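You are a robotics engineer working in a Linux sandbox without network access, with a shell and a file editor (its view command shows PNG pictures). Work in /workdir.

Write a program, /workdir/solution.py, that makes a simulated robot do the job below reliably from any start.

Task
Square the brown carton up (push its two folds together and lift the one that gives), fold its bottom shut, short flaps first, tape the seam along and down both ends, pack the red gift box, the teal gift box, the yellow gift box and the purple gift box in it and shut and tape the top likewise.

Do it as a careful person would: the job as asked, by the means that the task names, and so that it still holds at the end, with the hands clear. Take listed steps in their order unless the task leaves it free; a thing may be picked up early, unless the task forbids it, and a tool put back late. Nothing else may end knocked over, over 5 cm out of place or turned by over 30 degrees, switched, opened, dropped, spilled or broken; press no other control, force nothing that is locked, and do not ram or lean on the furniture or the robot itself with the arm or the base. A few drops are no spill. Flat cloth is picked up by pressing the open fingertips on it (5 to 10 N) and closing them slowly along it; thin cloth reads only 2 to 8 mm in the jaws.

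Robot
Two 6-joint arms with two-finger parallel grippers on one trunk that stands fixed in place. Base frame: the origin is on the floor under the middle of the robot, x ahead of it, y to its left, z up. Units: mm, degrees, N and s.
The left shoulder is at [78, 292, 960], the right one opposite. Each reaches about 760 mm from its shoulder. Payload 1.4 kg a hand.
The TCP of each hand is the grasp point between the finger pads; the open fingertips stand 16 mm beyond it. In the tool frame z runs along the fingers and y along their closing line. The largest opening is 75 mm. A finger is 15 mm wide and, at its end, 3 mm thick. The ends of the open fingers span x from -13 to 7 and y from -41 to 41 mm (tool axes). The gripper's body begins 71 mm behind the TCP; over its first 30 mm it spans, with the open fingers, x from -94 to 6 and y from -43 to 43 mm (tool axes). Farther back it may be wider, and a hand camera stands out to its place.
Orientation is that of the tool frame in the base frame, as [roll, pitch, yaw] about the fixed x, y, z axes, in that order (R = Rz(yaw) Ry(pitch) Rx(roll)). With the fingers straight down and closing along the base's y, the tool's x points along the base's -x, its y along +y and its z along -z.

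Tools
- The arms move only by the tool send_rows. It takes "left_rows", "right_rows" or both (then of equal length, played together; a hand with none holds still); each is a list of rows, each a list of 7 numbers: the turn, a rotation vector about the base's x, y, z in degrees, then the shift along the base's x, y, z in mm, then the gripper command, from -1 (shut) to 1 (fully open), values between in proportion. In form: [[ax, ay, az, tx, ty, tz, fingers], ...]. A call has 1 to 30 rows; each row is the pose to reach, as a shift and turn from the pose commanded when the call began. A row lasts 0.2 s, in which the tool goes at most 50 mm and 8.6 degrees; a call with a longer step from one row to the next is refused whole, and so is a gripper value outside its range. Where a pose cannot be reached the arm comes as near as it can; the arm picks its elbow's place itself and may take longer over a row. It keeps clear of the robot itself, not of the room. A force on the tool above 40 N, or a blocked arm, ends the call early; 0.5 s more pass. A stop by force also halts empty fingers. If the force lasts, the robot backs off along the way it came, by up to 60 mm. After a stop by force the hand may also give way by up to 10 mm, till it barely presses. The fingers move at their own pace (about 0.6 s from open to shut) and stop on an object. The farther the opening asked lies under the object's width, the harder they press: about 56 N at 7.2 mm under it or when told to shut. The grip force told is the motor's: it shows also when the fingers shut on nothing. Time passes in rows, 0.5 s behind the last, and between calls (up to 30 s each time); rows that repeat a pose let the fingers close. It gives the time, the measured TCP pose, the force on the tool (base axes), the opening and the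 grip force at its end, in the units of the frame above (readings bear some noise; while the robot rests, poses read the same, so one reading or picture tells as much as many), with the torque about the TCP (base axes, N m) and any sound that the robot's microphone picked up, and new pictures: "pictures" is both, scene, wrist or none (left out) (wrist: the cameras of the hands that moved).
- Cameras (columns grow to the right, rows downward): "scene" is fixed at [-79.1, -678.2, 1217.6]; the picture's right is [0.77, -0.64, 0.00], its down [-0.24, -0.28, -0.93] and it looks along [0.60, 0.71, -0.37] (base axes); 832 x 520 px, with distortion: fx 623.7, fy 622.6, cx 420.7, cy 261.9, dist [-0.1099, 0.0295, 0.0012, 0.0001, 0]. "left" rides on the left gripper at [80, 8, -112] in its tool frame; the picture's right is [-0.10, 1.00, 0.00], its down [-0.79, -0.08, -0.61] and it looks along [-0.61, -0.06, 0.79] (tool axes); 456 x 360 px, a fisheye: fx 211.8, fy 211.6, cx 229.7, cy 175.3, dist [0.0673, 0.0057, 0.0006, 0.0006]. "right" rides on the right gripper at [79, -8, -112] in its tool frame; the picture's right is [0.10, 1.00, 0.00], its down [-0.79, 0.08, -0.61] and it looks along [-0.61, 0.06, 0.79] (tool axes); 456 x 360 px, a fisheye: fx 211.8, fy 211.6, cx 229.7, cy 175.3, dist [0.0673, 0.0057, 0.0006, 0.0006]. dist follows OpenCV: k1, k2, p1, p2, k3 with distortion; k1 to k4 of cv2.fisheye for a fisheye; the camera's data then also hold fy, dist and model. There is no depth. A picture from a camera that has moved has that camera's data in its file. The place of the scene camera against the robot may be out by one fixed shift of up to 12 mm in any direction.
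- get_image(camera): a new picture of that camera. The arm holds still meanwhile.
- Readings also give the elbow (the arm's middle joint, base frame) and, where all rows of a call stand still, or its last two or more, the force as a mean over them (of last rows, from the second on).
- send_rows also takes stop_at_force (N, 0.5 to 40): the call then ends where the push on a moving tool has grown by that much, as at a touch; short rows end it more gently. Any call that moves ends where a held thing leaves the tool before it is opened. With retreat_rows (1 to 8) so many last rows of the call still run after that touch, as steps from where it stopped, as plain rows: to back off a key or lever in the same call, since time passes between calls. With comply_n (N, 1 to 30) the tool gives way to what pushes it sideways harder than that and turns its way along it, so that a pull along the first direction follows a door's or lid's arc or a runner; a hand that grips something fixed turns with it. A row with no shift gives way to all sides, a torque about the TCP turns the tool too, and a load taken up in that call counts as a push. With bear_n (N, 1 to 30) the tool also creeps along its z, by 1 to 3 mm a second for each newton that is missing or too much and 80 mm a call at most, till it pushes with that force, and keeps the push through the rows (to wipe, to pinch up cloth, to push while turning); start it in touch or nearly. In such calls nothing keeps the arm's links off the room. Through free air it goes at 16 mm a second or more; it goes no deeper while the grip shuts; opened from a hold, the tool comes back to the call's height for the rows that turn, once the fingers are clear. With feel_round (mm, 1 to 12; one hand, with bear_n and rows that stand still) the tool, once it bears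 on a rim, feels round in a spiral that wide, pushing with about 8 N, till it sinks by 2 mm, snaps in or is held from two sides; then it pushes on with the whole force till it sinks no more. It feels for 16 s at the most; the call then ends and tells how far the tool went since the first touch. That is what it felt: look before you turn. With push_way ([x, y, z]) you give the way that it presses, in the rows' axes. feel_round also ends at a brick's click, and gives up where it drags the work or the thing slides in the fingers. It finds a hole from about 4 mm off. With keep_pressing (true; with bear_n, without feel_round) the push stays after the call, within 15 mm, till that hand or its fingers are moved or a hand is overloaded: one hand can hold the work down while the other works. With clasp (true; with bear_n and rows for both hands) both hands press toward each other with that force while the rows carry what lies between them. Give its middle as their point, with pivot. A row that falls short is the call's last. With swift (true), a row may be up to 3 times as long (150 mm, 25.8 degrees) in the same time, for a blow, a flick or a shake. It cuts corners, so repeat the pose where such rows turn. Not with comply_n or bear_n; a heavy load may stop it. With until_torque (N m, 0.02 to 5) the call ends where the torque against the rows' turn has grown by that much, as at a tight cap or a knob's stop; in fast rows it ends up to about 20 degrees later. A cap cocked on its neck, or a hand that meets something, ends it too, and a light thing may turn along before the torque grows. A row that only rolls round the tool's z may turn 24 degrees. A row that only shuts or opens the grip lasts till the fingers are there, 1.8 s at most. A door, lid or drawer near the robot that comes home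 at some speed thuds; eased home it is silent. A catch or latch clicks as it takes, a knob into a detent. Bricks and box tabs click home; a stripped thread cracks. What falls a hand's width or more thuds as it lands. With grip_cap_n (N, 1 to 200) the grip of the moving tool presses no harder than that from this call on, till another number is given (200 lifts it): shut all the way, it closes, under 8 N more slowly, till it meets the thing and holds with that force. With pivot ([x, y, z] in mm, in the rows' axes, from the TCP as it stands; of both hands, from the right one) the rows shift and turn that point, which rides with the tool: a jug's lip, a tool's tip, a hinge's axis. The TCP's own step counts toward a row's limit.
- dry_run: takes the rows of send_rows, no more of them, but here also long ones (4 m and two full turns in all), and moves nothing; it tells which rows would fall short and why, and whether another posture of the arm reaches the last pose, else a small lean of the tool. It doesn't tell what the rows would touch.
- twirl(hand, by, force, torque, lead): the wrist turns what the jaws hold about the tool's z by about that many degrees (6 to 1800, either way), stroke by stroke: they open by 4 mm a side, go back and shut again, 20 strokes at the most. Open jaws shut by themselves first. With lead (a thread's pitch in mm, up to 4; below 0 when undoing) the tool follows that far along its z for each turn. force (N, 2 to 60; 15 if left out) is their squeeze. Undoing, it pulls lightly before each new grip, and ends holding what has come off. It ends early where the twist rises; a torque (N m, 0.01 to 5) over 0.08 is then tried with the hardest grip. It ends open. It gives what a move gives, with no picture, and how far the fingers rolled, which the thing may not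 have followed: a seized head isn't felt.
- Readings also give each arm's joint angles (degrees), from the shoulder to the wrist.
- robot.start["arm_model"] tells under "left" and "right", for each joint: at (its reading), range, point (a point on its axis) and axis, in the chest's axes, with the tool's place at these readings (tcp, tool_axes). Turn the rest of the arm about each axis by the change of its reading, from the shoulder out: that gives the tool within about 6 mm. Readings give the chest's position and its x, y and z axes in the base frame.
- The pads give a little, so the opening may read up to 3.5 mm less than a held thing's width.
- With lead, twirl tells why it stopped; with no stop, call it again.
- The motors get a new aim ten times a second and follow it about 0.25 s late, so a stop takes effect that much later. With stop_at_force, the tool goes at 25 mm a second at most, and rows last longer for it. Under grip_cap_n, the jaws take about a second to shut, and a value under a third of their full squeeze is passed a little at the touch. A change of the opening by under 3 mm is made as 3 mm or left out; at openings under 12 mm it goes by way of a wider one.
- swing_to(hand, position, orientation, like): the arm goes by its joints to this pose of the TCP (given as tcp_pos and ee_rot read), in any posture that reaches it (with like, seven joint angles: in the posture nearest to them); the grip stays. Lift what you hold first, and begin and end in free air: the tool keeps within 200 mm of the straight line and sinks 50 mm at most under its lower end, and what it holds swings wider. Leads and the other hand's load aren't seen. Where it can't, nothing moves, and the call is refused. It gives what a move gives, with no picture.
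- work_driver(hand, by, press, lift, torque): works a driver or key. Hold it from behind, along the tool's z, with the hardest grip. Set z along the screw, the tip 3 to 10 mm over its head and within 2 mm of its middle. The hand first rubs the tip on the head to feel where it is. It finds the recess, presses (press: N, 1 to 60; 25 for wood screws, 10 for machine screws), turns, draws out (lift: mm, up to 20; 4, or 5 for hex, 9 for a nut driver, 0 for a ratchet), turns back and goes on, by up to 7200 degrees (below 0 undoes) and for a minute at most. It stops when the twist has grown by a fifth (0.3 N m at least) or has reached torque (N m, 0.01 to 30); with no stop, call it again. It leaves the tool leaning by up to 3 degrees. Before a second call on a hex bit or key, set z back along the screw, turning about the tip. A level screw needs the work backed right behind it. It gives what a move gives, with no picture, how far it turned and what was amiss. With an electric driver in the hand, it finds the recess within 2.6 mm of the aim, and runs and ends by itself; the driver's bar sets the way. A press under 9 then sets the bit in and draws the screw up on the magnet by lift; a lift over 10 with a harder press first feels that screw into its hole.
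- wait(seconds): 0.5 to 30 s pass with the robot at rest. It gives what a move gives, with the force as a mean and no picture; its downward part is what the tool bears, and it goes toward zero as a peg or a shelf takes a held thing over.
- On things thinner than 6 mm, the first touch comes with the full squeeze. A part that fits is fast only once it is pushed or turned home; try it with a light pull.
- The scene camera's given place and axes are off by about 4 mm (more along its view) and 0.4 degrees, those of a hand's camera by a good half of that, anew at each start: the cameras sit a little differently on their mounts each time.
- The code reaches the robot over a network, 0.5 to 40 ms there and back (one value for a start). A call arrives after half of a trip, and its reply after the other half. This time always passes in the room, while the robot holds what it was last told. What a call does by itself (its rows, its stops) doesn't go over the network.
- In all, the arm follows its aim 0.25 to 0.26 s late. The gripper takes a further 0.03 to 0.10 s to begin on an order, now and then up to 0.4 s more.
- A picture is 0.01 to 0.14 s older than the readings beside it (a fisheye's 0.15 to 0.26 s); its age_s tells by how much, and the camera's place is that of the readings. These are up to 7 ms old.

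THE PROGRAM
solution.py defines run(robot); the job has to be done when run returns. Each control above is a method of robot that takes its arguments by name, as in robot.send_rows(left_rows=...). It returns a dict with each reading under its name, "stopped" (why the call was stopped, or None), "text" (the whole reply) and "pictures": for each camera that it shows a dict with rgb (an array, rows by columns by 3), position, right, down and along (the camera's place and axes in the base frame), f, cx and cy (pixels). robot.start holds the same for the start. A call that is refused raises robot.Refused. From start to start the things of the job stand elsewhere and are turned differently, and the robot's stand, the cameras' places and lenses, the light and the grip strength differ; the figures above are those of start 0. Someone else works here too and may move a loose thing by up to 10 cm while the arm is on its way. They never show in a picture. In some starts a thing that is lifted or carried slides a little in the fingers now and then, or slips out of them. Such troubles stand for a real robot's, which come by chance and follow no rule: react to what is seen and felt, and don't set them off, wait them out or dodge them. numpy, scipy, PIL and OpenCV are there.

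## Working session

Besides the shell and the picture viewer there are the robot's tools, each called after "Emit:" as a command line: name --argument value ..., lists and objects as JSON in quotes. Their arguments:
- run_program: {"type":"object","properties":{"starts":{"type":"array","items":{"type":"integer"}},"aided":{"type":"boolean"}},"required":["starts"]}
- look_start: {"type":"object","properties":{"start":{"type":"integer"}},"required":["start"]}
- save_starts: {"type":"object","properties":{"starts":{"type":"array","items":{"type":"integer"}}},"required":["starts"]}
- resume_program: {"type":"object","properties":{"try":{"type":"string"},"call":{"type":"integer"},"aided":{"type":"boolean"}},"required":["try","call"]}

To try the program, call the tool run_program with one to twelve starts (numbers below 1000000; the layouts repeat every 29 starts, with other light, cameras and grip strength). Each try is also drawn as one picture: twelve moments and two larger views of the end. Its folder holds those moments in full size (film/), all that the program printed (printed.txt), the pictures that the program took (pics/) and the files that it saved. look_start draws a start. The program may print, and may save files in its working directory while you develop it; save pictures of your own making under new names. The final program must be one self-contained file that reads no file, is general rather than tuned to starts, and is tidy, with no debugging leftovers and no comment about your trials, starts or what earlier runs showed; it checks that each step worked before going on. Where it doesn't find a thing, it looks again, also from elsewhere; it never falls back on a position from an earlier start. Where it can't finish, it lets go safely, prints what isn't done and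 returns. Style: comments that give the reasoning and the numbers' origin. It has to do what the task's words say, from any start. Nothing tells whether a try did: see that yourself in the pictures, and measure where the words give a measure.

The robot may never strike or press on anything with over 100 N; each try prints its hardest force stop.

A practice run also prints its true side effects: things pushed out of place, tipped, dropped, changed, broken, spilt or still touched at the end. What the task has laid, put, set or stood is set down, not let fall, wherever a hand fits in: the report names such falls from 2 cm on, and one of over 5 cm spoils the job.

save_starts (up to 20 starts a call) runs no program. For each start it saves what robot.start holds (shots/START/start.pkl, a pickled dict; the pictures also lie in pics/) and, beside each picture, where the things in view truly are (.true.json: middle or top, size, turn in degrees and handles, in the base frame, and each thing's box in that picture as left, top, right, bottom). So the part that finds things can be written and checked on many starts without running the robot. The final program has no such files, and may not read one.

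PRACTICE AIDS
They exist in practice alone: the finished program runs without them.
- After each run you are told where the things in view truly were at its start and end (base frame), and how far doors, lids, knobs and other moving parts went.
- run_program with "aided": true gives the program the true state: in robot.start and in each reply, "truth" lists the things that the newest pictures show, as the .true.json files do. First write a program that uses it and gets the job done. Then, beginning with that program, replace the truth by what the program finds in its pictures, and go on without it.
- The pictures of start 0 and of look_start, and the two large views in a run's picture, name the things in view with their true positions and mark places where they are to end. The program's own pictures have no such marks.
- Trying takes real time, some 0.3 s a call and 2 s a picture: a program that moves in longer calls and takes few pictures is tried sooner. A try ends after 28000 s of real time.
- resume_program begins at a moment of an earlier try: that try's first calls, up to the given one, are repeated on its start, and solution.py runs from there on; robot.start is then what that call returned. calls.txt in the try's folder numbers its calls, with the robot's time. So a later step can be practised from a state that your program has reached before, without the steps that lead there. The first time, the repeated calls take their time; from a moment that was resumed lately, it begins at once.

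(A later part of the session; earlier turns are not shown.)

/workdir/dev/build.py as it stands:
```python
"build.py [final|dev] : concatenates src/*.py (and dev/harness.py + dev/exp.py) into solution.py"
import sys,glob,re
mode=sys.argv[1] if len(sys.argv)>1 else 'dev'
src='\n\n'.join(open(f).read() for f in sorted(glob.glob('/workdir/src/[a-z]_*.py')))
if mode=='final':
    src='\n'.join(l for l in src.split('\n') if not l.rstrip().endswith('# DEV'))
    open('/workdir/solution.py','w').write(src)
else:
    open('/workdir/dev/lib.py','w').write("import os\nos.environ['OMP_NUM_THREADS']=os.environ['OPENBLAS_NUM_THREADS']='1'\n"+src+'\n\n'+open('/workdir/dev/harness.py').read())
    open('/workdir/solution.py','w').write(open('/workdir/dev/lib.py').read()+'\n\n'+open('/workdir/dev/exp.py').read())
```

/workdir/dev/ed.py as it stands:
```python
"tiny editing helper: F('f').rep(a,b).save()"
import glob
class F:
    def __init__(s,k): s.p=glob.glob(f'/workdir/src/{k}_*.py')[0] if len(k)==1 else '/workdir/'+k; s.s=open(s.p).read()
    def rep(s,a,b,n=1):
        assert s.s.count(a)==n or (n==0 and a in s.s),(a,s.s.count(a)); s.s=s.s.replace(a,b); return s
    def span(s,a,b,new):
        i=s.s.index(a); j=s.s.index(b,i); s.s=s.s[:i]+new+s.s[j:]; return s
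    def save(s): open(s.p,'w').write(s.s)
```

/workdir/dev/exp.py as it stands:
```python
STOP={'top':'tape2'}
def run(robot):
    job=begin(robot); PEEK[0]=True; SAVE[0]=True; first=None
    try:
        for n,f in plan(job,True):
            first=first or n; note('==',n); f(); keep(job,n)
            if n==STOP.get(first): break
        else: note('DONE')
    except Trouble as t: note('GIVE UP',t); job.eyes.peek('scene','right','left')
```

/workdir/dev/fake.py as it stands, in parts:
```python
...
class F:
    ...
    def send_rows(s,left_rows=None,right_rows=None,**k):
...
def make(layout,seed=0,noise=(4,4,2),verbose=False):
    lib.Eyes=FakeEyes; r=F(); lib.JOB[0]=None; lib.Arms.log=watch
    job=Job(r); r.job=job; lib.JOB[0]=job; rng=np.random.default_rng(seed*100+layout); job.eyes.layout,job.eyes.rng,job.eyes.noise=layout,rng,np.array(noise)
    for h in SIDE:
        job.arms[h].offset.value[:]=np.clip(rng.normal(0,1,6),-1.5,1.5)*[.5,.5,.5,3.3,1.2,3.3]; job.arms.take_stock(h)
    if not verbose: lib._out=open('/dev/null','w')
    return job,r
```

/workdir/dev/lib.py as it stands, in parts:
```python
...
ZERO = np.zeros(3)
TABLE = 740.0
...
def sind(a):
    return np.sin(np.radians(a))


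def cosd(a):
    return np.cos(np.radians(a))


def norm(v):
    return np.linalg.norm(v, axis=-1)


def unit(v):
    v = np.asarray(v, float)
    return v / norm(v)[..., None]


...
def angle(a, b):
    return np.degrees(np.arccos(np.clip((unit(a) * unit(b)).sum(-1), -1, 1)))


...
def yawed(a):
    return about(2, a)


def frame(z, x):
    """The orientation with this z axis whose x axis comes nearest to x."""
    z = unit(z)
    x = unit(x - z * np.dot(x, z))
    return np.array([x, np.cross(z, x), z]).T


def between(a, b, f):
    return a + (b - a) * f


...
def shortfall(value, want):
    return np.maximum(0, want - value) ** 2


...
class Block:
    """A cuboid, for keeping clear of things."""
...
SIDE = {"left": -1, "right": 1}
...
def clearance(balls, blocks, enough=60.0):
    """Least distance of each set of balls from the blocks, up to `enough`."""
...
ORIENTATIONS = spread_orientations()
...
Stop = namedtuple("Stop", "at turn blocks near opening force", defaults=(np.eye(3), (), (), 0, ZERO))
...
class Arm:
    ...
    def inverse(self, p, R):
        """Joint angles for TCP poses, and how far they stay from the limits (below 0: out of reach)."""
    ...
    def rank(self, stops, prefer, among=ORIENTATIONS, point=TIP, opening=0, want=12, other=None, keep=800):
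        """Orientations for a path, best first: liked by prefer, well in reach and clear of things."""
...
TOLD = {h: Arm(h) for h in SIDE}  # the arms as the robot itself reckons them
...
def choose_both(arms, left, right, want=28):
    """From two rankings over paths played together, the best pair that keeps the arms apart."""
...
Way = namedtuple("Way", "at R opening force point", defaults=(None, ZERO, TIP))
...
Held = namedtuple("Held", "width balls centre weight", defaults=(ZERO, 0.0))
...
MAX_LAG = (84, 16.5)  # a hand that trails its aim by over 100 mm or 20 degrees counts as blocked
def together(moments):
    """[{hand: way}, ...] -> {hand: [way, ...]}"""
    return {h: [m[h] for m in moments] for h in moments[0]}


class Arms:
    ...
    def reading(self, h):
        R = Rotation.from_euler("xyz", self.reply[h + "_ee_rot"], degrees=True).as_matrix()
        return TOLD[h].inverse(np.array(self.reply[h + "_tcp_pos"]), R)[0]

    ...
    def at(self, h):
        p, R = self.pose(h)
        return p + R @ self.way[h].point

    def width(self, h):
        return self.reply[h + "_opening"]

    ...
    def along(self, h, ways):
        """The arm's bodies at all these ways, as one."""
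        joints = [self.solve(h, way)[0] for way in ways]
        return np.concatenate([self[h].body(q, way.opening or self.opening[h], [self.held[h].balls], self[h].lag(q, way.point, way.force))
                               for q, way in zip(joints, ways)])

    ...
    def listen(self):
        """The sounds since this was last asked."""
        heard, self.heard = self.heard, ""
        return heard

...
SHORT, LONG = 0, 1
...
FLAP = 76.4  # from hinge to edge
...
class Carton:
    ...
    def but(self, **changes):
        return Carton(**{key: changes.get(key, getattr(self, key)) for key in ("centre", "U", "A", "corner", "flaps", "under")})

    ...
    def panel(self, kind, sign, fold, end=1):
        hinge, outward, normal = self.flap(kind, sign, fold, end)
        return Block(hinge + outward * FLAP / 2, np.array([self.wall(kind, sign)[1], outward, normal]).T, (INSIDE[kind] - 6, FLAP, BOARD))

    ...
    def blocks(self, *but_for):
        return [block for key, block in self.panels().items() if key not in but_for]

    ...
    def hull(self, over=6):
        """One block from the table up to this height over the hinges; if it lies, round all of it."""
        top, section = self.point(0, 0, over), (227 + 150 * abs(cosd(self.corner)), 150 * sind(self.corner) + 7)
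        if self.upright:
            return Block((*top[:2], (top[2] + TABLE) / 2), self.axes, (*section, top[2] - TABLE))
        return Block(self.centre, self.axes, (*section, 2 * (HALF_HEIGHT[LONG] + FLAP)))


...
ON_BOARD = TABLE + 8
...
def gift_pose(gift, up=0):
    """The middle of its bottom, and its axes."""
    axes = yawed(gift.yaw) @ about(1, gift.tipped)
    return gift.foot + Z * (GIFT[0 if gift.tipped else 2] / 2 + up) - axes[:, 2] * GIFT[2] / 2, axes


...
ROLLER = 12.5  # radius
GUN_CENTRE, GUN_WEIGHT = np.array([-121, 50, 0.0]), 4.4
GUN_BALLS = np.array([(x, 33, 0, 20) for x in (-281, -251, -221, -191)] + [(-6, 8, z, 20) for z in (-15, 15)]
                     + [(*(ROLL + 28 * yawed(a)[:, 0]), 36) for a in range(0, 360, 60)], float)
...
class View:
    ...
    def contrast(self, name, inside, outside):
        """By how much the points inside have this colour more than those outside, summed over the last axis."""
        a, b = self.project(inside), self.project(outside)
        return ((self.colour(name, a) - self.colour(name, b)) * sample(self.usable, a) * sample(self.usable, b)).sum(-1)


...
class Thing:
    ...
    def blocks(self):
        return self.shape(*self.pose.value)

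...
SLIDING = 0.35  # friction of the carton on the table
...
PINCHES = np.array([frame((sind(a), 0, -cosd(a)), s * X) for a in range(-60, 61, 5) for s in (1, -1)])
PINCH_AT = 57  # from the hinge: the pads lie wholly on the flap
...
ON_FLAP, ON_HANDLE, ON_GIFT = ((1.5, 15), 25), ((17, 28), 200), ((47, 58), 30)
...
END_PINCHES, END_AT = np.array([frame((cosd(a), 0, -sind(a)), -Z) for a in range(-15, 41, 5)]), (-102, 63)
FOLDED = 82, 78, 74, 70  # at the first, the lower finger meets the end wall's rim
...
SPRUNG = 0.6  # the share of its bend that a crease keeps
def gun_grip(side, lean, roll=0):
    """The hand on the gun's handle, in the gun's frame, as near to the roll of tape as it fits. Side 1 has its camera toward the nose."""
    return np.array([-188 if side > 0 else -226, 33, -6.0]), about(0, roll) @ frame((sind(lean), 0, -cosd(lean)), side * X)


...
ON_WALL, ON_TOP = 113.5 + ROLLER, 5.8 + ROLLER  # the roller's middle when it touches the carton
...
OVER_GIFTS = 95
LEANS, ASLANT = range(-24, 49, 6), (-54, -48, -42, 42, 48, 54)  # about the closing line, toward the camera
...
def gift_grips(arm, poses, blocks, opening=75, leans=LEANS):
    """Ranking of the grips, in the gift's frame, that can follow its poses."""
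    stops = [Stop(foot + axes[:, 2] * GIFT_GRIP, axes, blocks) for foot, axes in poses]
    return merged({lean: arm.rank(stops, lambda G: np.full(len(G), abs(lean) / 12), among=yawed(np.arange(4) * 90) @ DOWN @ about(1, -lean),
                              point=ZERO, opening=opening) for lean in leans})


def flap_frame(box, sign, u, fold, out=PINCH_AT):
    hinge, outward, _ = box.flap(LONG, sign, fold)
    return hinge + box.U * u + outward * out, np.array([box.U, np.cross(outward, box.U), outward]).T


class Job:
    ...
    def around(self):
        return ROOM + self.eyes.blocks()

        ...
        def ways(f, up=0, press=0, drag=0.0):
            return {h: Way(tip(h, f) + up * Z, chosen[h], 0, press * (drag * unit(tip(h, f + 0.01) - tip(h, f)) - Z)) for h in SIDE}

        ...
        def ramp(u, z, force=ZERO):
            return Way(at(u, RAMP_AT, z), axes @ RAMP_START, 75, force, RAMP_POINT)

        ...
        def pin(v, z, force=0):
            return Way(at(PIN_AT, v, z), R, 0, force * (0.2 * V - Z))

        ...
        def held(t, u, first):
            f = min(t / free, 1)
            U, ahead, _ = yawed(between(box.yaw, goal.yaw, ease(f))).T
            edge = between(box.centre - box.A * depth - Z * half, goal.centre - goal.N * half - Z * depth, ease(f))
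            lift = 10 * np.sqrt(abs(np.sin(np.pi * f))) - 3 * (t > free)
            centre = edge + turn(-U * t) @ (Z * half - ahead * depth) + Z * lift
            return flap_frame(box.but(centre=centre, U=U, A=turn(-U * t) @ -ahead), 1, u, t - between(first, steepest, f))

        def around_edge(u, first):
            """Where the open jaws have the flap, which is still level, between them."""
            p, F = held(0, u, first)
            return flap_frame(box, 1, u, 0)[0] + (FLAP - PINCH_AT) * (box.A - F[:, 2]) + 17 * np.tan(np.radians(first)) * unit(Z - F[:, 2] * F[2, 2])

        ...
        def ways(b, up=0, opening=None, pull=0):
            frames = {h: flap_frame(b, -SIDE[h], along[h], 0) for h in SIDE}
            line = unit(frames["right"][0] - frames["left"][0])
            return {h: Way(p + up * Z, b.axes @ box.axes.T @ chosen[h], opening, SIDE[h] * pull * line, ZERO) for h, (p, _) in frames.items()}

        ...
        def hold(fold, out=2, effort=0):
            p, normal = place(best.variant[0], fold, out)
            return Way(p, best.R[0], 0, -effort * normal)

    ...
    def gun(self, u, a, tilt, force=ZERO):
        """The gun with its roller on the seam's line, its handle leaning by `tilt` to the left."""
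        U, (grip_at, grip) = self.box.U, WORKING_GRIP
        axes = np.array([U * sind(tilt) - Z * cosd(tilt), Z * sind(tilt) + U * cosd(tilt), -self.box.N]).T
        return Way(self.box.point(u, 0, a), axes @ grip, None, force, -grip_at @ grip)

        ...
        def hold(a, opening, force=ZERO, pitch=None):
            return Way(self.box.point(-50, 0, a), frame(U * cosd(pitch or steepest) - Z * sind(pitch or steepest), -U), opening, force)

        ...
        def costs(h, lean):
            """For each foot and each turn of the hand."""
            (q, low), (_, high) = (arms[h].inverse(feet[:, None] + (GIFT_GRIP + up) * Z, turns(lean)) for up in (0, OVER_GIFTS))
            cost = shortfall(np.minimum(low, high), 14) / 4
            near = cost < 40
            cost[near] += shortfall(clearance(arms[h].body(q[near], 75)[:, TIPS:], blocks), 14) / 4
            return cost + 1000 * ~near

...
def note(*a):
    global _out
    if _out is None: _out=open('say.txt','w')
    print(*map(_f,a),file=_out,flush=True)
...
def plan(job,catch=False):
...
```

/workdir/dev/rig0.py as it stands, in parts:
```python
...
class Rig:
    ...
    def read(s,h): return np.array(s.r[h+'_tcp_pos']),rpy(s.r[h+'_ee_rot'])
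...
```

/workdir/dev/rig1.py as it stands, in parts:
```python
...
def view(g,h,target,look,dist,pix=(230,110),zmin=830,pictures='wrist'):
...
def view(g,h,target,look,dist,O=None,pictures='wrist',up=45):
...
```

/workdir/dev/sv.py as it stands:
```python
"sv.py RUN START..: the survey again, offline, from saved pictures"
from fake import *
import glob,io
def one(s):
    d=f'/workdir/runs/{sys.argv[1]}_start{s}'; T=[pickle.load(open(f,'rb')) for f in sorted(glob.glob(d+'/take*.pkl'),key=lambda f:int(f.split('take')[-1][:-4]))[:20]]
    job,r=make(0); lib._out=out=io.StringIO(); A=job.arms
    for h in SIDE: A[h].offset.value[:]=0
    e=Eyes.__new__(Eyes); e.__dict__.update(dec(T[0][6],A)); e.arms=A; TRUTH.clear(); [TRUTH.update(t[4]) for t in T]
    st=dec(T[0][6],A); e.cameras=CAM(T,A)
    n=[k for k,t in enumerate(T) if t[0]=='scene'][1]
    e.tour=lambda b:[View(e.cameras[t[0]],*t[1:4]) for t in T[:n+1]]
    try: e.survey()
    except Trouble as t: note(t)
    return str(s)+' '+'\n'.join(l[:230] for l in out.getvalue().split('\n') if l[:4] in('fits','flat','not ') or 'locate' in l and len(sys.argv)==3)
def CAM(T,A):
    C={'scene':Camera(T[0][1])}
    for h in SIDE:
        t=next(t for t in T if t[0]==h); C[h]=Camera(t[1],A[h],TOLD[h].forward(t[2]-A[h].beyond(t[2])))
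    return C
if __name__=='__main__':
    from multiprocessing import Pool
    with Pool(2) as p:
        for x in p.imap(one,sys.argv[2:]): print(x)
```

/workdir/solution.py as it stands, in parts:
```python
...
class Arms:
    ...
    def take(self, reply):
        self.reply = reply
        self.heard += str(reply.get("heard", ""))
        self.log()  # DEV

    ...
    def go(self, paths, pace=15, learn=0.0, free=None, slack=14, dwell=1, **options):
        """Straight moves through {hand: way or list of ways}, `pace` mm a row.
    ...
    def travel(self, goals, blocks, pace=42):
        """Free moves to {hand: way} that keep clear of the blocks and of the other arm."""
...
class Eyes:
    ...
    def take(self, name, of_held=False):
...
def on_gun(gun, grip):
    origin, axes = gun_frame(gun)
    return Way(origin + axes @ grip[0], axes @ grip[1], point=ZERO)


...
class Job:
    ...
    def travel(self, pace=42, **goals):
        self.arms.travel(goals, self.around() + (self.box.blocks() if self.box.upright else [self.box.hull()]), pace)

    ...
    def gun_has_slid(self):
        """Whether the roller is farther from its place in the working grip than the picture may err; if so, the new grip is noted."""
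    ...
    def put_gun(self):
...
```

```bash
cd /workdir; sed -n 1091,1152p runs/101_start271/say.txt | grep -v "^search\|locate\|^check\|^travel" | cut -c1-170 | grep -v "^     "; echo; sed -n 385,420p runs/101_start275/say.txt | grep -v "^search\|locate\|^check\|^travel" | cut -c1-170 | grep -v "^     "; grep "purple" runs/101_start263/say.txt | head -8 | cut -c1-150; grep -h "^band" runs/10[01]_start*/say.txt | awk '{printf "%s ", $0}' | sed 's/band//g; s/  */ /g'
```

```text
== tape2
666 1213s l(-549,86,146) e(2,0,0) F(0,0,0) o75 r(359,-201,9) e(-4,2,2) F(0,0,0) o52  
667 1214s r(362,-204,8) e(-1,-1,1) F(0,0,0) o52  
close gun [ 9.6  1.2 -0.7  0.   0. ] 95 54 57
669 1215s r(367,-198,-20) e(0,-3,3) F(1,1,-1) o52  
670 1216s r(369,-195,-22) e(2,0,2) F(0,1,-1) o52  
671 1217s r(366,-195,-27) e(-1,-1,-3) F(0,0,0) o52  
close gun [0.3 1.2 0.2 0.  0. ] 85 45 53
673 1219s r(366,-194,-66) e(1,0,2) F(1,1,-1) o52  
674 1220s r(367,-194,-68) e(1,0,0) F(0,0,-1) o52  
675 1222s r(365,-193,-69) e(0,1,-1) F(0,0,-1) o22  
grip [21.9]
676 1225s r(363,-192,-1) e(-2,1,-8) F(0,-1,1) o22  
holder 52
677 1232s r(263,-33,136) e(97,-33,156) F(0,0,0) o22  
678 1235s r(167,1,-14) e(1,1,6) F(0,1,-2) o22  
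in hand [-2.2 -0.3  7.1 -0.4] 86 19
roller [-0.9  0.3 -6.1]
680 1240s l(-49,3,79) e(1,3,4) F(1,0,-1) o75  
sight [-1.3 -1.6 -0. ] 93 97
band [-12.4   2.7] 56 20
TROUBLE the gun has slid in the fingers
685 1242s l(-58,2,91) e(0,0,-1) F(0,0,0) o75 r(209,4,172) e(1,-1,0) F(0,0,0) o22  
686 1243s l(-58,2,112) e(0,0,1) F(0,0,0) o75  
687 1244s r(224,-6,175) e(-1,0,3) F(0,0,-1) o22  
688 1246s l(-56,2,139) e(2,0,5) F(1,0,-1) o75 r(224,-5,188) e(-1,1,-6) F(0,-2,0) o22  
in hand [-3.1 -0.5 11.7 -3.6] 77 17
roller [-3.   0.5 -0.4]
690 1253s r(383,-179,45) e(17,15,38) F(0,0,-1) o22  
691 1254s r(366,-193,10) e(0,1,3) F(0,0,-1) o22  
692 1256s r(367,-193,-36) e(2,1,7) F(0,0,-2) o22  
693 1257s r(371,-189,-48) e(6,4,13) F(1,0,-4) o22  
TROUBLE something is in the right hand's way
697 1258s l(-56,2,139) e(0,0,1) F(0,0,0) o75 r(371,-186,-46) e(0,3,1) F(0,0,0) o22  
698 1259s l(-57,3,144) e(0,1,1) F(0,0,0) o75 r(372,-188,-47) e(0,1,1) F(0,0,0) o22  
699 1260s r(370,-189,-33) e(-1,0,-5) F(0,-1,1) o22  
700 1262s  
in hand [-2.9 -0.6  6.6  6. ] 88 21
roller [  3.7   0.6 -26.2]
702 1264s r(368,-196,11) e(2,1,-2) F(0,0,1) o22  
703 1265s r(367,-196,-32) e(1,1,5) F(0,1,-1) o22  
704 1267s r(367,-196,-52) e(1,1,1) F(0,1,-1) o22  
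705 1268s r(367,-197,-61) e(0,0,1) F(0,1,-1) o22  
706 1271s r(370,-197,-63) e(3,0,1) F(0,0,-1) o22  
707 1272s r(365,-197,-64) e(-1,-1,-3) F(0,0,0) o52  
708 1274s r(366,-199,3) e(-1,-2,-5) F(0,-1,1) o52  
709 1280s l(-455,34,151) e(3,-1,0) F(0,0,0) o75 r(-175,-154,150) e(2,2,-1) F(0,0,0) o75  
LOOK 92 [ 478.2 -169.6  -55.8   91.9   90.    90.    41.5   44.4] up
   err [-3.3 -3.1  0.5] -1.0 corner 88.6 BBF=90 RBF=90 LTF=88 FTF=44 RTF=91 BTF=42
713 1281s  
=== KEPT tape2 at call 713

217 440s l(-501,134,71) e(4,0,0) F(0,0,0) o75 r(395,-267,-64) e(-2,0,4) F(0,1,-1) o52  
close gun [ 4.4 -2.2 -0.8  0.   0. ] 93 55 59
219 442s r(399,-265,-93) e(0,0,5) F(0,0,-1) o52  
220 443s r(398,-265,-100) e(-2,0,-2) F(0,0,0) o52  
221 444s r(400,-265,-98) e(1,0,0) F(0,0,0) o52  
close gun [-0.8  2.2  0.2  0.   0. ] 94 50 53
223 446s r(399,-266,-141) e(2,-1,2) F(0,0,-1) o52  
224 446s r(399,-264,-143) e(1,0,0) F(0,0,-1) o52  
225 449s r(398,-265,-144) e(1,0,-1) F(0,0,-1) o22  
grip [21.9]
226 452s r(396,-263,-76) e(-2,1,-9) F(0,0,1) o22  
holder 55
227 459s r(221,-112,21) e(55,-112,41) F(0,0,0) o22  
228 462s r(168,-2,-16) e(2,-2,4) F(0,2,-1) o22  
in hand [-4.7 -0.7  5.5  1.1] 100 22
roller [ -2.6   0.7 -10. ]
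230 467s l(-50,1,76) e(0,1,1) F(0,0,0) o75  
sight [-0.7 -0.8  0.1] 87 90
band [-15.8   2.5] 38 15
TROUBLE the gun has slid in the fingers
235 468s l(-59,-1,88) e(0,-2,-1) F(0,0,0) o75 r(210,4,170) e(0,0,0) F(0,0,0) o22  
236 470s l(-61,0,110) e(-1,0,1) F(-1,0,0) o75  
237 471s r(223,-7,172) e(-2,2,2) F(0,-1,0) o22  
238 473s l(-63,-1,132) e(0,-1,-4) F(-1,0,1) o75 r(223,-7,192) e(-2,2,0) F(0,-1,0) o22  
in hand [-4.7 -0.7  5.5  1.1] 100 22
roller [-2.7  0.7 -9.9]
search purple [426. 180.   0.] 20.9
  locate purple [421.2 176.7  13.7 748.    0. ] 81 153
fits 84 {'red': 94, 'teal': 100, 'yellow': 90, 'purple': 27, 'gun': 89, 'tape': 95, 'gift': 95, 'card': 73} card [ 746.6 -131.7  -16.2]
flat [-2.2 -2.4 -0.1] red [-1.6 -1.7 -0.1] teal [-0.6 -0.9  0. ] yellow [-1.2 -0.7  0. ] purple [-0.6 -0.7  0.1] gun [-2.6 -2.5 -0.4] tape [-3.5 -2.3 
check purple [ 0.4  0.  -0.3  0.   0. ] 70 66
check purple [ 1.4 -0.8 -0.7  0.   0. ] 66 61
check purple [ 1.6 -0.3 -0.5  0.   0. ] 67 62
check purple [ 2.4 -0.7 -0.5  0.   0. ] 63 59
 [-8.6 0.8] 42 15 [-4.4 0.9] 56 22 [-4. 0.7] 51 21 [-3.6 0.2] 56 24 [-0.9 -1. ] 54 19 [ 1.4 -2.4] 54 19 [-11.5 1.6] 52 17 [-2.8 -0.6] 38 15 [-2.1 0.5] 51 18 [-1.6 0.9] 52 21 [-1.6 0.4] 51 19 [-0.4 0. ] 44 16 [-3.9 0.5] 52 17 [-2.3 -0.3] 51 21 [-3.1 0.2] 53 24 [ 1.1 -1. ] 40 18 [-4.9 0.6] 54 19 [-5.2 0.3] 36 16 [-0.1 0.5] 62 21 [-0.6 -0.3] 54 20 [-0.7 -0.9] 41 17 [-8.5 0.8] 52 15 [-3.7 0.7] 61 22 [-0.1 0.7] 62 18 [-2.2 -0.4] 47 16 [-2.1 0.4] 41 18 [-10.1 0.7] 41 16 [-2.7 1. ] 54 20 [-1.3 -0.5] 53 19 [-3.4 0.4] 44 20 [-4.6 0.6] 57 17 [-4.3 0.4] 46 19 [ 3. -1.3] 44 20 [-0.9 -0.7] 48 22 [-11.2 1.5] 55 16 [-10.5 1.3] 44 16 [-12.4 2.7] 56 20 [-3.5 1. ] 55 21 [-6.6 0. ] 67 22 [-3.8 0.6] 56 20 [-15.8 2.5] 38 15 [-0.4 -0.5] 53 17 [-1.4 -0.7] 43 20 [ 0.7 -0.5] 44 16 [0.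 1.5] 50 23 [-1.3 0. ] 64 18 [-0.7 0.8] 58 18 [-6.6 0.5] 57 21 [-9.9 1.3] 45 19 [ 3.8 -1.5] 59 23 [-0.1 0.5] 41 18 
```

```bash
cd /workdir/dev; grep -l "Refused" ../runs/*/printed.txt | head; python3 - <<'E'
from ed import F
f=F('f')
f.span('''    def put_gun(self):''','''        arms.go({"right": way._replace(at=way.at + 25 * Z)}, learn=0.8)''','''    def put_gun(self):
        arms = self.arms
        for _ in range(2):  # level in the hand, it may turn under its weight on the way
            self.gun_has_slid()
            _, place, grip = self.carried["right"]
            way = on_gun(place, grip)
            self.travel(pace=26, right=way._replace(at=way.at + 75 * Z))
''')
f.rep("except (Trouble, self.arms.robot.Refused) as trouble:","except Trouble as trouble:")
f.rep("    except (Trouble, robot.Refused) as trouble:","    except Exception as trouble:  # whatever it is, the hands must not be left pressing or holding")
f.save()
f=F('b')
f.rep('''            self.take(self.robot.send_rows(**rows, pictures="none", **options))
            reason = self.reply["stopped"] or next((key for key in self.reply if "out of reach" in key), None)
''','''            try:
                self.take(self.robot.send_rows(**rows, pictures="none", **options))
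                reason = self.reply["stopped"] or next((key for key in self.reply if "out of reach" in key), None)
            except self.robot.Refused as refusal:
                reason = f"refused: {refusal}"
''')
f.save()
F('e').rep('''        self.boards, self.card, self.edge = {}, [], None
''','''        self.boards, self.card, self.edge = {}, [], None  # what else is on the table, and the x of its front edge
        self.views = []  # of the last look at the carton
''').save()
E
cd ..; python3 dev/build.py final; python3 - <<'E'
import ast,re,collections
s=open('/workdir/solution.py').read(); t=ast.parse(s)
names=collections.Counter(re.findall(r'[A-Za-z_]\w*',re.sub(r'#.*','',s)))
defs=[]
for n in ast.walk(t):
    if isinstance(n,(ast.FunctionDef,ast.ClassDef)): defs.append(n.name)
    if isinstance(n,ast.Name) and isinstance(n.ctx,ast.Store): defs.append(n.id)
    if isinstance(n,ast.Attribute) and isinstance(n.ctx,ast.Store): defs.append(n.attr)
    if isinstance(n,ast.alias): defs.append(n.asname or n.name)
print('once',sorted({d for d in defs if names[d]<2}))
for fn in ast.walk(t):
    if isinstance(fn,ast.FunctionDef):
        st={n.id for n in ast.walk(fn) if isinstance(n,ast.Name) and isinstance(n.ctx,ast.Store)}|{a.arg for a in fn.args.args}; ld={n.id for n in ast.walk(fn) if isinstance(n,ast.Name) and isinstance(n.ctx,ast.Load)}
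        u=st-ld-{'_','self'}
        if u: print('unused in',fn.name,u)
L=s.split('\n'); print(len(L),'lines; >150:',sum(len(l)>150 for l in L),'>140:',sum(len(l)>140 for l in L),'max',max(map(len,L)))
import builtins
alld=set(defs)|set(dir(builtins))|{a.arg for n in ast.walk(t) if isinstance(n,ast.arguments) for a in n.args+n.kwonlyargs+[x for x in (n.vararg,n.kwarg) if x]}|{n.name for n in ast.walk(t) if isinstance(n,ast.ExceptHandler)}
print('undefined',{n.id for n in ast.walk(t) if isinstance(n,ast.Name)}-alld)
E
grep -n "DEV\|note(\|peek\|trial\|earlier" solution.py
```

```text
../runs/003_start0/printed.txt
../runs/004_start4/printed.txt
../runs/065_start4/printed.txt
once ['__getitem__', 'run']
unused in search {'score'}
unused in stand_up {'cost'}
unused in pull_square {'F'}
unused in around_edge {'p'}
unused in ranking {'F'}
2390 lines; >150: 9 >140: 35 max 181
undefined set()
```

```bash
cd /workdir; awk 'length>140{print FILENAME":"FNR": "$0}' src/*.py | grep -v "# DEV"
```

```text
src/a_geometry.py:278:         weights = ((2, (points[1] + points[2]) / 2, 11.8), (3, (points[2] + points[3]) / 2, 9.8), (5, points[4], 4.9), (6, p + R @ [-35, 0, -110], 7.8))
src/a_geometry.py:288:         housing = elbow + 0.09 * (wrist - elbow) + 0.175 * np.cross(wrist - elbow, axes[..., 1, :])  # the forearm sets out from beside the elbow
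src/b_motion.py:284:             tracks[h] = np.vstack(knots[:1] * (3 if opening < self.opening[h] - 5 else 0) + legs + [knots[-1]])  # jaws shut before they set off
src/d_vision.py:236:     shifts = np.array([(a, b, 0) for a in np.arange(-span[0], span[0] + 1, step) for b in np.arange(-span[1], span[1] + 1, step)], np.float32)
src/d_vision.py:243:                 score += view.contrast(thing.colour, *(shifts[:, None] + np.float32(points + side * step * normals) for side in (-0.8, 0.8)))
src/e_eyes.py:12: UNSEEN = [Block((700, 0, TABLE), np.eye(3), (1000, 3000, 200)), Block((800, -130, 860), np.eye(3), (330, 700, 260))]  # before the first look
src/e_eyes.py:103:             joints = arms.joints(name) - arms[name].offset.value + TOLD[name].inverse(position - R @ camera.position, R)[0] - arms.reading(name)
src/e_eyes.py:190:         return place._replace(foot=np.array([x, y, ON_BOARD if clearance(np.array([(x, y, TABLE + 4, 0)]), self.boards.values()) < 0 else TABLE]))
src/f_steps.py:75:     return [(centre + height * Z + share * inward - T @ up, T @ box.axes) for T, height, share in zip(turns, (205, 140, 95, 55, 0), (1, 1, 0.3, 0, 0))]
src/f_steps.py:260:         chosen, _ = choose_both(arms, **{h: arms[h].rank([Stop(tip(h, f) + z * Z, blocks=self.around()) for f in (0, 0.5, 1) for z in (0, 40)],
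src/f_steps.py:270:         arms.go(together([ways(f, press=6, drag=SLIDING) for f in np.linspace(0, 1, 7)]), pace=8, learn=0.8, free=dict.fromkeys(SIDE, Z), slack=35)
src/f_steps.py:336:             arms.go({"left": [pin(-148, above), pin(-135, above)], "right": [ramp(272, 0, -2 * Z)] * 2}, pace=5, learn=0.8, free={"right": Z})
src/f_steps.py:386:             return flap_frame(box, 1, u, 0)[0] + (FLAP - PINCH_AT) * (box.A - F[:, 2]) + 17 * np.tan(np.radians(first)) * unit(Z - F[:, 2] * F[2, 2])
src/f_steps.py:392:             stops += [Stop(around_edge(u, first) + d * frames[0][1][:, 2], np.eye(3), self.around() + box.blocks((1, LONG, 1))) for d in (0, 50)]
src/f_steps.py:429:         state = lambda f, corner: box.but(centre=between(box.centre, goal.centre, f), U=yawed(between(box.yaw, goal.yaw, f))[:, 0], corner=corner)
src/f_steps.py:435:                 stops.append(Stop(p + up * Z, b.axes @ box.axes.T, self.around() + b.blocks((1, LONG, sign)), [b.panel(LONG, sign, 0)], opening))
src/f_steps.py:436:             return arms[h].rank(stops, lambda G: (G[..., 2] @ box.U) ** 2 * 4 + (70 - abs(u)) / 15, flap_frame(box, sign, u, 0)[1] @ PINCHES, ZERO, want=10)
src/f_steps.py:443:             return {h: Way(p + up * Z, b.axes @ box.axes.T @ chosen[h], opening, SIDE[h] * pull * line, ZERO) for h, (p, _) in frames.items()}
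src/f_steps.py:474:         among = {"left": ORIENTATIONS if box.sealed else np.array([frame(box.U * cosd(p) - Z * sind(p), -Z) for p in range(36, 70, 2)]), "right": ORIENTATIONS}
src/f_steps.py:487:                 stops.append(Stop(*place(h, variant, share, out)[:2], self.around() + box.blocks((1, SHORT, -1), (1, SHORT, 1)), [box.panel(SHORT, s, share * folds[h])]))
src/f_steps.py:528:         place = lambda fold, out: flap_frame(box, sign, END_AT[0] - out, fold, END_AT[1] + 0.45 * out)  # aslant: the camera hangs low over the plate
src/f_steps.py:531:             moments = (first, 55, 40), (first, 0, 40), (25, 0, 4), (SPRUNG * most, 0, 26), (SPRUNG * most, 45, 26), (most - 12, 0, 4), (most, 0, 4)
src/f_steps.py:533:             return self.arms["left"].rank(stops, lambda G: (G[..., 2, 2] + 0.3) ** 2 * 20 + (FOLDED[0] - most) / 2, END_PINCHES, ZERO, want=12)
src/f_steps.py:592:             stops = [Stop(place(n, fold, out)[0], blocks=others + swept * (fold > 90), near=[box.panel(SHORT, -1, fold)]) for fold, out in ((55, 30), (55, 4), (99, 4), (99, 45))]
src/f_steps.py:610:         arms.go({"right": [hold(between(box.flaps[0], 94, f), effort=5 * f) for f in (0, 0.3, 0.6, 1)]}, pace=8, learn=0.6, free={"right": Z})
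src/f_steps.py:643:         grip = gun_grip(*min(product((-1, 1), range(0, 33, 8), (0, -7, 7, -14, 14)), key=lambda g: shortfall(margin(g), 12) + 8 * abs(g[2])))
src/f_steps.py:665:         self.arms.held["right"] = Held(self.arms.width("right"), np.c_[(GUN_BALLS[:, :3] - p) @ R, GUN_BALLS[:, 3]], (GUN_CENTRE - p) @ R, GUN_WEIGHT)
src/f_steps.py:748:         arms.go({"left": [hold(38, 70, -4 * Z), hold(24, 58, -9 * Z), hold(10, 50, -11 * Z)]}, pace=8, learn=0.5, free={"left": Z}, slack=26)
src/f_steps.py:754:         arms.go({"left": pressing._replace(force=pressing.force + 2.5 * U), "right": gun(ON_WALL, -40, -3, -6.5 * U)}, pace=6, learn=0.6, free=both, slack=26)
src/f_steps.py:761:         arms.go({"right": [gun(ON_WALL, -2, -3, 1.5 * Z - 6 * U), gun(ON_WALL - 4, ON_TOP + 2, 0, Z - 1.5 * U), gun(ON_WALL - 26, ON_TOP + 3, 0, -U)]}, pace=6)
src/f_steps.py:770:         stops = [Stop(self.box.point(*PRESS_AT, a), blocks=self.around(), near=[self.box.hull()], force=-push * Z) for a, push in ((6, 13), (45, 0))]
src/f_steps.py:792:         arms.go({"right": gun(-ON_WALL, -12, lean, 2.5 * U - Z)}, pace=6, learn=0.6, free={"right": U})  # higher, it would roll back over the corner
src/f_steps.py:795:         arms.go({"left": pressing._replace(force=pressing.force - 2.5 * U), "right": gun(-ON_WALL, -14, lean, 6 * U - Z)}, pace=6, learn=0.5, free={"left": Z, "right": U}, slack=26)
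src/f_steps.py:951:         then = np.tile(np.min([costs("right", lean) for lean in leans], 0).reshape(-1, 4, 6).min(1), 4) + norm(feet - gift.foot)[:, None] / 100
src/f_steps.py:956:             grips = gift_grips(arms[h], [gift_pose(start, up) for up in (0, OVER_GIFTS)], blocks, leans=ASLANT if gift.tipped else LEANS[::2])
```

```bash
cd /workdir; python3 dev/build.py; cd dev; cat > hs.py <<'E'
"hs.py i : hash of all rows sent offline"
from fake import *
import hashlib
H=hashlib.md5(); old=F.send_rows
def sr(s,**k): H.update(repr([np.round(k.get(h+'_rows',0),2).tolist() for h in SIDE]).encode()); return old(s,**k)
F.send_rows=sr
job,r=make(int(sys.argv[1]))
for n,f in plan(job): f()
print(sys.argv[1],r.calls,H.hexdigest())
E
(python3 hs.py 12 & python3 hs.py 18; wait) > hs0.txt; cat hs0.txt; rm -rf src_v8; cp -r ../src src_v8; python3 - <<'E'
from ed import F
f=F('a')
f.rep('''        weights = ((2, (points[1] + points[2]) / 2, 11.8), (3, (points[2] + points[3]) / 2, 9.8), (5, points[4], 4.9), (6, p + R @ [-35, 0, -110], 7.8))
''','''        weights = ((2, (points[1] + points[2]) / 2, 11.8), (3, (points[2] + points[3]) / 2, 9.8),  # (joints that bear it, centre, N)
                   (5, points[4], 4.9), (6, p + R @ [-35, 0, -110], 7.8))
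''')
f.rep('''        housing = elbow + 0.09 * (wrist - elbow) + 0.175 * np.cross(wrist - elbow, axes[..., 1, :])  # the forearm sets out from beside the elbow
''','''        # The forearm sets out from a housing beside the elbow.
        housing = elbow + 0.09 * (wrist - elbow) + 0.175 * np.cross(wrist - elbow, axes[..., 1, :])
''')
f.save()
f=F('b')
f.rep('''            tracks[h] = np.vstack(knots[:1] * (3 if opening < self.opening[h] - 5 else 0) + legs + [knots[-1]])  # jaws shut before they set off
            tracks[h] = np.c_[tracks[h], np.full(len(tracks[h]), opening)]
''','''            pause = 3 if opening < self.opening[h] - 5 else 0  # the jaws shut before they set off
            track = np.vstack(knots[:1] * pause + legs + [knots[-1]])
            tracks[h] = np.c_[track, np.full(len(track), opening)]
''')
f.save()
f=F('d')
f.rep('''    shifts = np.array([(a, b, 0) for a in np.arange(-span[0], span[0] + 1, step) for b in np.arange(-span[1], span[1] + 1, step)], np.float32)
''','''    shifts = np.array(list(product(*(np.arange(-s, s + 1, step) for s in span), [0])), np.float32)
''')
f.rep('''                score += view.contrast(thing.colour, *(shifts[:, None] + np.float32(points + side * step * normals) for side in (-0.8, 0.8)))
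''','''                inside, outside = (shifts[:, None] + np.float32(points + side * step * normals) for side in (-0.8, 0.8))
                score += view.contrast(thing.colour, inside, outside)
''')
f.save()
f=F('e')
f.rep('''UNSEEN = [Block((700, 0, TABLE), np.eye(3), (1000, 3000, 200)), Block((800, -130, 860), np.eye(3), (330, 700, 260))]  # before the first look
''','''# Where things may be that haven't been seen: up to 100 mm over the table, and higher at its back.
UNSEEN = [Block((700, 0, TABLE), np.eye(3), (1000, 3000, 200)), Block((800, -130, 860), np.eye(3), (330, 700, 260))]
''')
f.rep('''            joints = arms.joints(name) - arms[name].offset.value + TOLD[name].inverse(position - R @ camera.position, R)[0] - arms.reading(name)
''','''            since = TOLD[name].inverse(position - R @ camera.position, R)[0] - arms.reading(name)
            joints = arms.joints(name) - arms[name].offset.value + since
''')
f.rep('''        return place._replace(foot=np.array([x, y, ON_BOARD if clearance(np.array([(x, y, TABLE + 4, 0)]), self.boards.values()) < 0 else TABLE]))
''','''        on_board = clearance(np.array([(x, y, TABLE + 4, 0)]), self.boards.values()) < 0
        return place._replace(foot=np.array([x, y, ON_BOARD if on_board else TABLE]))
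''')
f.save()
f=F('f')
f.rep('''    return [(centre + height * Z + share * inward - T @ up, T @ box.axes) for T, height, share in zip(turns, (205, 140, 95, 55, 0), (1, 1, 0.3, 0, 0))]
''','''    return [(centre + height * Z + share * inward - T @ up, T @ box.axes)
            for T, height, share in zip(turns, (205, 140, 95, 55, 0), (1, 1, 0.3, 0, 0))]  # the flaps' edges are 170 mm over the floor
''')
f.rep('''        chosen, _ = choose_both(arms, **{h: arms[h].rank([Stop(tip(h, f) + z * Z, blocks=self.around()) for f in (0, 0.5, 1) for z in (0, 40)],
                                                   lambda G: angle(G[..., 2], -Z) ** 2 / 10) for h in SIDE})
''','''        stops = {h: [Stop(tip(h, f) + z * Z, blocks=self.around()) for f in (0, 0.5, 1) for z in (0, 40)] for h in SIDE}
        chosen, _ = choose_both(arms, **{h: arms[h].rank(stops[h], lambda G: angle(G[..., 2], -Z) ** 2 / 10) for h in SIDE})
''')
f.rep('''        arms.go(together([ways(f, press=6, drag=SLIDING) for f in np.linspace(0, 1, 7)]), pace=8, learn=0.8, free=dict.fromkeys(SIDE, Z), slack=35)
''','''        arms.go(together([ways(f, press=6, drag=SLIDING) for f in np.linspace(0, 1, 7)]),
                pace=8, learn=0.8, free=dict.fromkeys(SIDE, Z), slack=35)
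''')
f.rep('''            arms.go({"left": [pin(-148, above), pin(-135, above)], "right": [ramp(272, 0, -2 * Z)] * 2}, pace=5, learn=0.8, free={"right": Z})
''','''            arms.go({"left": [pin(-148, above), pin(-135, above)], "right": [ramp(272, 0, -2 * Z)] * 2},
                    pace=5, learn=0.8, free={"right": Z})
''')
f.rep('''            p, F = held(0, u, first)
            return flap_frame(box, 1, u, 0)[0] + (FLAP - PINCH_AT) * (box.A - F[:, 2]) + 17 * np.tan(np.radians(first)) * unit(Z - F[:, 2] * F[2, 2])
''','''            outward = held(0, u, first)[1][:, 2]
            across = 17 * np.tan(np.radians(first)) * unit(Z - outward * outward[2])
            return flap_frame(box, 1, u, 0)[0] + (FLAP - PINCH_AT) * (box.A - outward) + across
''')
f.rep('''            stops += [Stop(around_edge(u, first) + d * frames[0][1][:, 2], np.eye(3), self.around() + box.blocks((1, LONG, 1))) for d in (0, 50)]
''','''            stops += [Stop(around_edge(u, first) + d * frames[0][1][:, 2], blocks=self.around() + box.blocks((1, LONG, 1)))
                      for d in (0, 50)]
''')
f.rep("        cost, room, u, first, grip = min(options","        _, room, u, first, grip = min(options").rep("note('stand', cost, room","note('stand', room")
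f.rep('''        state = lambda f, corner: box.but(centre=between(box.centre, goal.centre, f), U=yawed(between(box.yaw, goal.yaw, f))[:, 0], corner=corner)

''','''
        def state(f, corner):
            return box.but(centre=between(box.centre, goal.centre, f), U=yawed(between(box.yaw, goal.yaw, f))[:, 0], corner=corner)

''')
f.rep('''                p, F = flap_frame(b, sign, u, 0)
                stops.append(Stop(p + up * Z, b.axes @ box.axes.T, self.around() + b.blocks((1, LONG, sign)), [b.panel(LONG, sign, 0)], opening))
            return arms[h].rank(stops, lambda G: (G[..., 2] @ box.U) ** 2 * 4 + (70 - abs(u)) / 15, flap_frame(box, sign, u, 0)[1] @ PINCHES, ZERO, want=10)
''','''                stops.append(Stop(flap_frame(b, sign, u, 0)[0] + up * Z, b.axes @ box.axes.T,
                                  self.around() + b.blocks((1, LONG, sign)), [b.panel(LONG, sign, 0)], opening))
            return arms[h].rank(stops, lambda G: (G[..., 2] @ box.U) ** 2 * 4 + (70 - abs(u)) / 15,
                                flap_frame(box, sign, u, 0)[1] @ PINCHES, ZERO, want=10)
''')
f.rep('''            frames = {h: flap_frame(b, -SIDE[h], along[h], 0) for h in SIDE}
            line = unit(frames["right"][0] - frames["left"][0])
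            return {h: Way(p + up * Z, b.axes @ box.axes.T @ chosen[h], opening, SIDE[h] * pull * line, ZERO) for h, (p, _) in frames.items()}
''','''            at = {h: flap_frame(b, -SIDE[h], along[h], 0)[0] for h in SIDE}
            line = unit(at["right"] - at["left"])
            return {h: Way(at[h] + up * Z, b.axes @ box.axes.T @ chosen[h], opening, SIDE[h] * pull * line, ZERO) for h in SIDE}
''')
f.rep('''        among = {"left": ORIENTATIONS if box.sealed else np.array([frame(box.U * cosd(p) - Z * sind(p), -Z) for p in range(36, 70, 2)]), "right": ORIENTATIONS}
''','''        abreast = np.array([frame(box.U * cosd(pitch) - Z * sind(pitch), -Z) for pitch in range(36, 70, 2)])
        among = {"left": ORIENTATIONS if box.sealed else abreast, "right": ORIENTATIONS}
''')
f.rep('''            s, stops = SIDE[h], []
            for share, out in ((0, 36), (0.3, 4), (0.55, 30), (0.7, 4), (1.02, 4)):
                stops.append(Stop(*place(h, variant, share, out)[:2], self.around() + box.blocks((1, SHORT, -1), (1, SHORT, 1)), [box.panel(SHORT, s, share * folds[h])]))
''','''            s, others = SIDE[h], self.around() + box.blocks((1, SHORT, -1), (1, SHORT, 1))
            stops = [Stop(*place(h, variant, share, out)[:2], others, [box.panel(SHORT, s, share * folds[h])])
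                     for share, out in ((0, 36), (0.3, 4), (0.55, 30), (0.7, 4), (1.02, 4))]
''')
f.rep('''        place = lambda fold, out: flap_frame(box, sign, END_AT[0] - out, fold, END_AT[1] + 0.45 * out)  # aslant: the camera hangs low over the plate

''','''
        def place(fold, out):
            """The hand comes aslant from above, since its camera hangs low over the plate."""
            return flap_frame(box, sign, END_AT[0] - out, fold, END_AT[1] + 0.45 * out)

''')
f.rep('''            moments = (first, 55, 40), (first, 0, 40), (25, 0, 4), (SPRUNG * most, 0, 26), (SPRUNG * most, 45, 26), (most - 12, 0, 4), (most, 0, 4)
''','''            moments = ((first, 55, 40), (first, 0, 40), (25, 0, 4), (SPRUNG * most, 0, 26),
                       (SPRUNG * most, 45, 26), (most - 12, 0, 4), (most, 0, 4))
''')
f.rep('''            return self.arms["left"].rank(stops, lambda G: (G[..., 2, 2] + 0.3) ** 2 * 20 + (FOLDED[0] - most) / 2, END_PINCHES, ZERO, want=12)
''','''            return self.arms["left"].rank(stops, lambda G: (G[..., 2, 2] + 0.3) ** 2 * 20 + (FOLDED[0] - most) / 2, END_PINCHES, ZERO)
''')
f.rep('''near=[box.panel(SHORT, -1, fold)]) for fold, out in ((55, 30), (55, 4), (99, 4), (99, 45))]
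''','''near=[box.panel(SHORT, -1, fold)])
                     for fold, out in ((55, 30), (55, 4), (99, 4), (99, 45))]
''')
f.rep('''        arms.go({"right": [hold(between(box.flaps[0], 94, f), effort=5 * f) for f in (0, 0.3, 0.6, 1)]}, pace=8, learn=0.6, free={"right": Z})
''','''        arms.go({"right": [hold(between(box.flaps[0], 94, f), effort=5 * f) for f in (0, 0.3, 0.6, 1)]},
                pace=8, learn=0.6, free={"right": Z})
''')
f.rep('''        grip = gun_grip(*min(product((-1, 1), range(0, 33, 8), (0, -7, 7, -14, 14)), key=lambda g: shortfall(margin(g), 12) + 8 * abs(g[2])))
''','''        grips = product((-1, 1), range(0, 33, 8), (0, -7, 7, -14, 14))  # side, lean, roll
        grip = gun_grip(*min(grips, key=lambda g: shortfall(margin(g), 12) + 8 * abs(g[2])))
''')
f.rep('''        self.arms.held["right"] = Held(self.arms.width("right"), np.c_[(GUN_BALLS[:, :3] - p) @ R, GUN_BALLS[:, 3]], (GUN_CENTRE - p) @ R, GUN_WEIGHT)
''','''        balls = np.c_[(GUN_BALLS[:, :3] - p) @ R, GUN_BALLS[:, 3]]
        self.arms.held["right"] = Held(self.arms.width("right"), balls, (GUN_CENTRE - p) @ R, GUN_WEIGHT)
''')
f.rep('''        arms.go({"left": [hold(38, 70, -4 * Z), hold(24, 58, -9 * Z), hold(10, 50, -11 * Z)]}, pace=8, learn=0.5, free={"left": Z}, slack=26)
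''','''        arms.go({"left": [hold(38, 70, -4 * Z), hold(24, 58, -9 * Z), hold(10, 50, -11 * Z)]},  # the jaws follow the flaps' edges
                pace=8, learn=0.5, free={"left": Z}, slack=26)
''')
f.rep('''        self.tied = True
        arms.listen()
        arms.go({"left": pressing._replace(force=pressing.force + 2.5 * U), "right": gun(ON_WALL, -40, -3, -6.5 * U)}, pace=6, learn=0.6, free=both, slack=26)
''','''
        # The tape sticks from 2 N on, and the joints' friction may take 4 N. The left hand bears part of that push.
        self.tied = True
        arms.listen()
        arms.go({"left": pressing._replace(force=pressing.force + 2.5 * U), "right": gun(ON_WALL, -40, -3, -6.5 * U)},
                pace=6, learn=0.6, free=both, slack=26)
''')
f.rep('''        arms.go({"right": [gun(ON_WALL, -2, -3, 1.5 * Z - 6 * U), gun(ON_WALL - 4, ON_TOP + 2, 0, Z - 1.5 * U), gun(ON_WALL - 26, ON_TOP + 3, 0, -U)]}, pace=6)
''','''
        # Pressed down before it is well over the edge, the roller would roll back.
        arms.go({"right": [gun(ON_WALL, -2, -3, 1.5 * Z - 6 * U), gun(ON_WALL - 4, ON_TOP + 2, 0, Z - 1.5 * U),
                           gun(ON_WALL - 26, ON_TOP + 3, 0, -U)]}, pace=6)
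''')
f.rep('''near=[self.box.hull()], force=-push * Z) for a, push in ((6, 13), (45, 0))]
''','''near=[self.box.hull()], force=-push * Z)
                 for a, push in ((6, 13), (45, 0))]  # MAX_LAG leaves 13 N of the 15 that are asked for
''')
f.rep('''        arms.go({"right": gun(-ON_WALL, -12, lean, 2.5 * U - Z)}, pace=6, learn=0.6, free={"right": U})  # higher, it would roll back over the corner
''','''        touching = gun(-ON_WALL, -12, lean, 2.5 * U - Z)  # higher, it would roll back over the edge
        arms.go({"right": touching}, pace=6, learn=0.6, free={"right": U})
''')
f.rep('''"right": gun(-ON_WALL, -14, lean, 6 * U - Z)}, pace=6, learn=0.5,''','''"right": gun(-ON_WALL, -14, lean, 6 * U - Z)},
                pace=6, learn=0.5,''')
f.rep('''        then = np.tile(np.min([costs("right", lean) for lean in leans], 0).reshape(-1, 4, 6).min(1), 4) + norm(feet - gift.foot)[:, None] / 100
''','''        then = np.tile(np.min([costs("right", lean) for lean in leans], 0).reshape(-1, 4, 6).min(1), 4)
        then += norm(feet - gift.foot)[:, None] / 100
''')
f.rep('''            grips = gift_grips(arms[h], [gift_pose(start, up) for up in (0, OVER_GIFTS)], blocks, leans=ASLANT if gift.tipped else LEANS[::2])
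''','''            poses = [gift_pose(start, up) for up in (0, OVER_GIFTS)]
            grips = gift_grips(arms[h], poses, blocks, leans=ASLANT if gift.tipped else LEANS[::2])
''')
# the numbers' origin
f.rep("TRIES = 8\n","TRIES = 8  # of one step: opening the carton, or packing a far gift, takes two or three even if all goes well\n")
f.rep("ON_FLAP, ON_HANDLE, ON_GIFT = (","ON_FLAP, ON_HANDLE, ON_GIFT = (")
f.rep("# What the jaws read on a thing, and the force of the grip.","# What the jaws read on a thing (they are 3.5, 22 and 54 mm thick), and the force of the grip: 200 is all there is.")
f.rep("ON_WALL, ON_TOP = 113.5 + ROLLER, 5.8 + ROLLER  # the roller's middle when it touches the carton","# The roller's middle when it touches the carton, which is 227 mm long; the shut long flaps' top is 5.8 mm over the short flaps' hinges.\nON_WALL, ON_TOP = 113.5 + ROLLER, 5.8 + ROLLER")
f.rep("OVER_GIFTS = 95\n","OVER_GIFTS = 95  # a gift lifted so far clears the others, even if the arm sags\n")
f.rep('''"""Whether the roller is farther from its place in the working grip than the picture may err; if so, the new grip is noted."""''','''"""Whether the roller is off its place in the working grip by more than the picture may err (12 mm) and the arm makes up for.

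        If so, the new grip is noted."""''')
f.rep('''        if abs(offset) > 12:
''','''        if abs(offset) > 12:  # 4 degrees: the roller would bear on one end
''')
f.save()
E
cd ..; python3 dev/build.py; cd dev; (python3 hs.py 12 & python3 hs.py 18; wait); awk 'length>140{print FILENAME":"FNR": "$0}' ../src/*.py | grep -v "# DEV"; python3 sv.py 101 270 | cut -c1-200
```

```text
18 361 16771f1689ab8855afc0c37fd68407df
12 345 9a5e92f133e743289e4f313eb0485c28
18 361 16771f1689ab8855afc0c37fd68407df
12 345 9a5e92f133e743289e4f313eb0485c28
270   locate brown [ 509.1 -203.2  -89.7] 97 148
  locate red [548.2 210.8 -10.9 748.    0. ] 52 90
  locate teal [449.4 236.7  66.5 748.    0. ] 62 125
  locate yellow [521.9 115.3  72.  748.    0. ] 65 132
  locate purple [421.5 139.4 -10.5 748.    0. ] 57 115
  locate red [ 589.7 -557.2   -6.2  748.     0. ] 82 195
  locate brown [ 552.9 -566.6   -6.5] 95 193
  locate brown [488.3 174.1  74.9] 67 123
  locate white [ 823.8 -190.4    1.2] 72 203
fits 94 {'red': 97, 'teal': 94, 'yellow': 97, 'purple': 96, 'gun': 100, 'tape': 95, 'gift': 93, 'card': 72} card [ 823.8 -190.4    1.2]
flat [-5.3 -2.4 -0.1] red [-4.2 -1.7  0.6] teal [-3.9 -1.1  0.1] yellow [-4.7 -1.   0.3] purple [-4.3 -0.3 -0.5] gun [-5.6 -1.2 -0.2] tape [-6.3 -1.8 -0.5] gift [-4.2 -1.4  0.1]
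```

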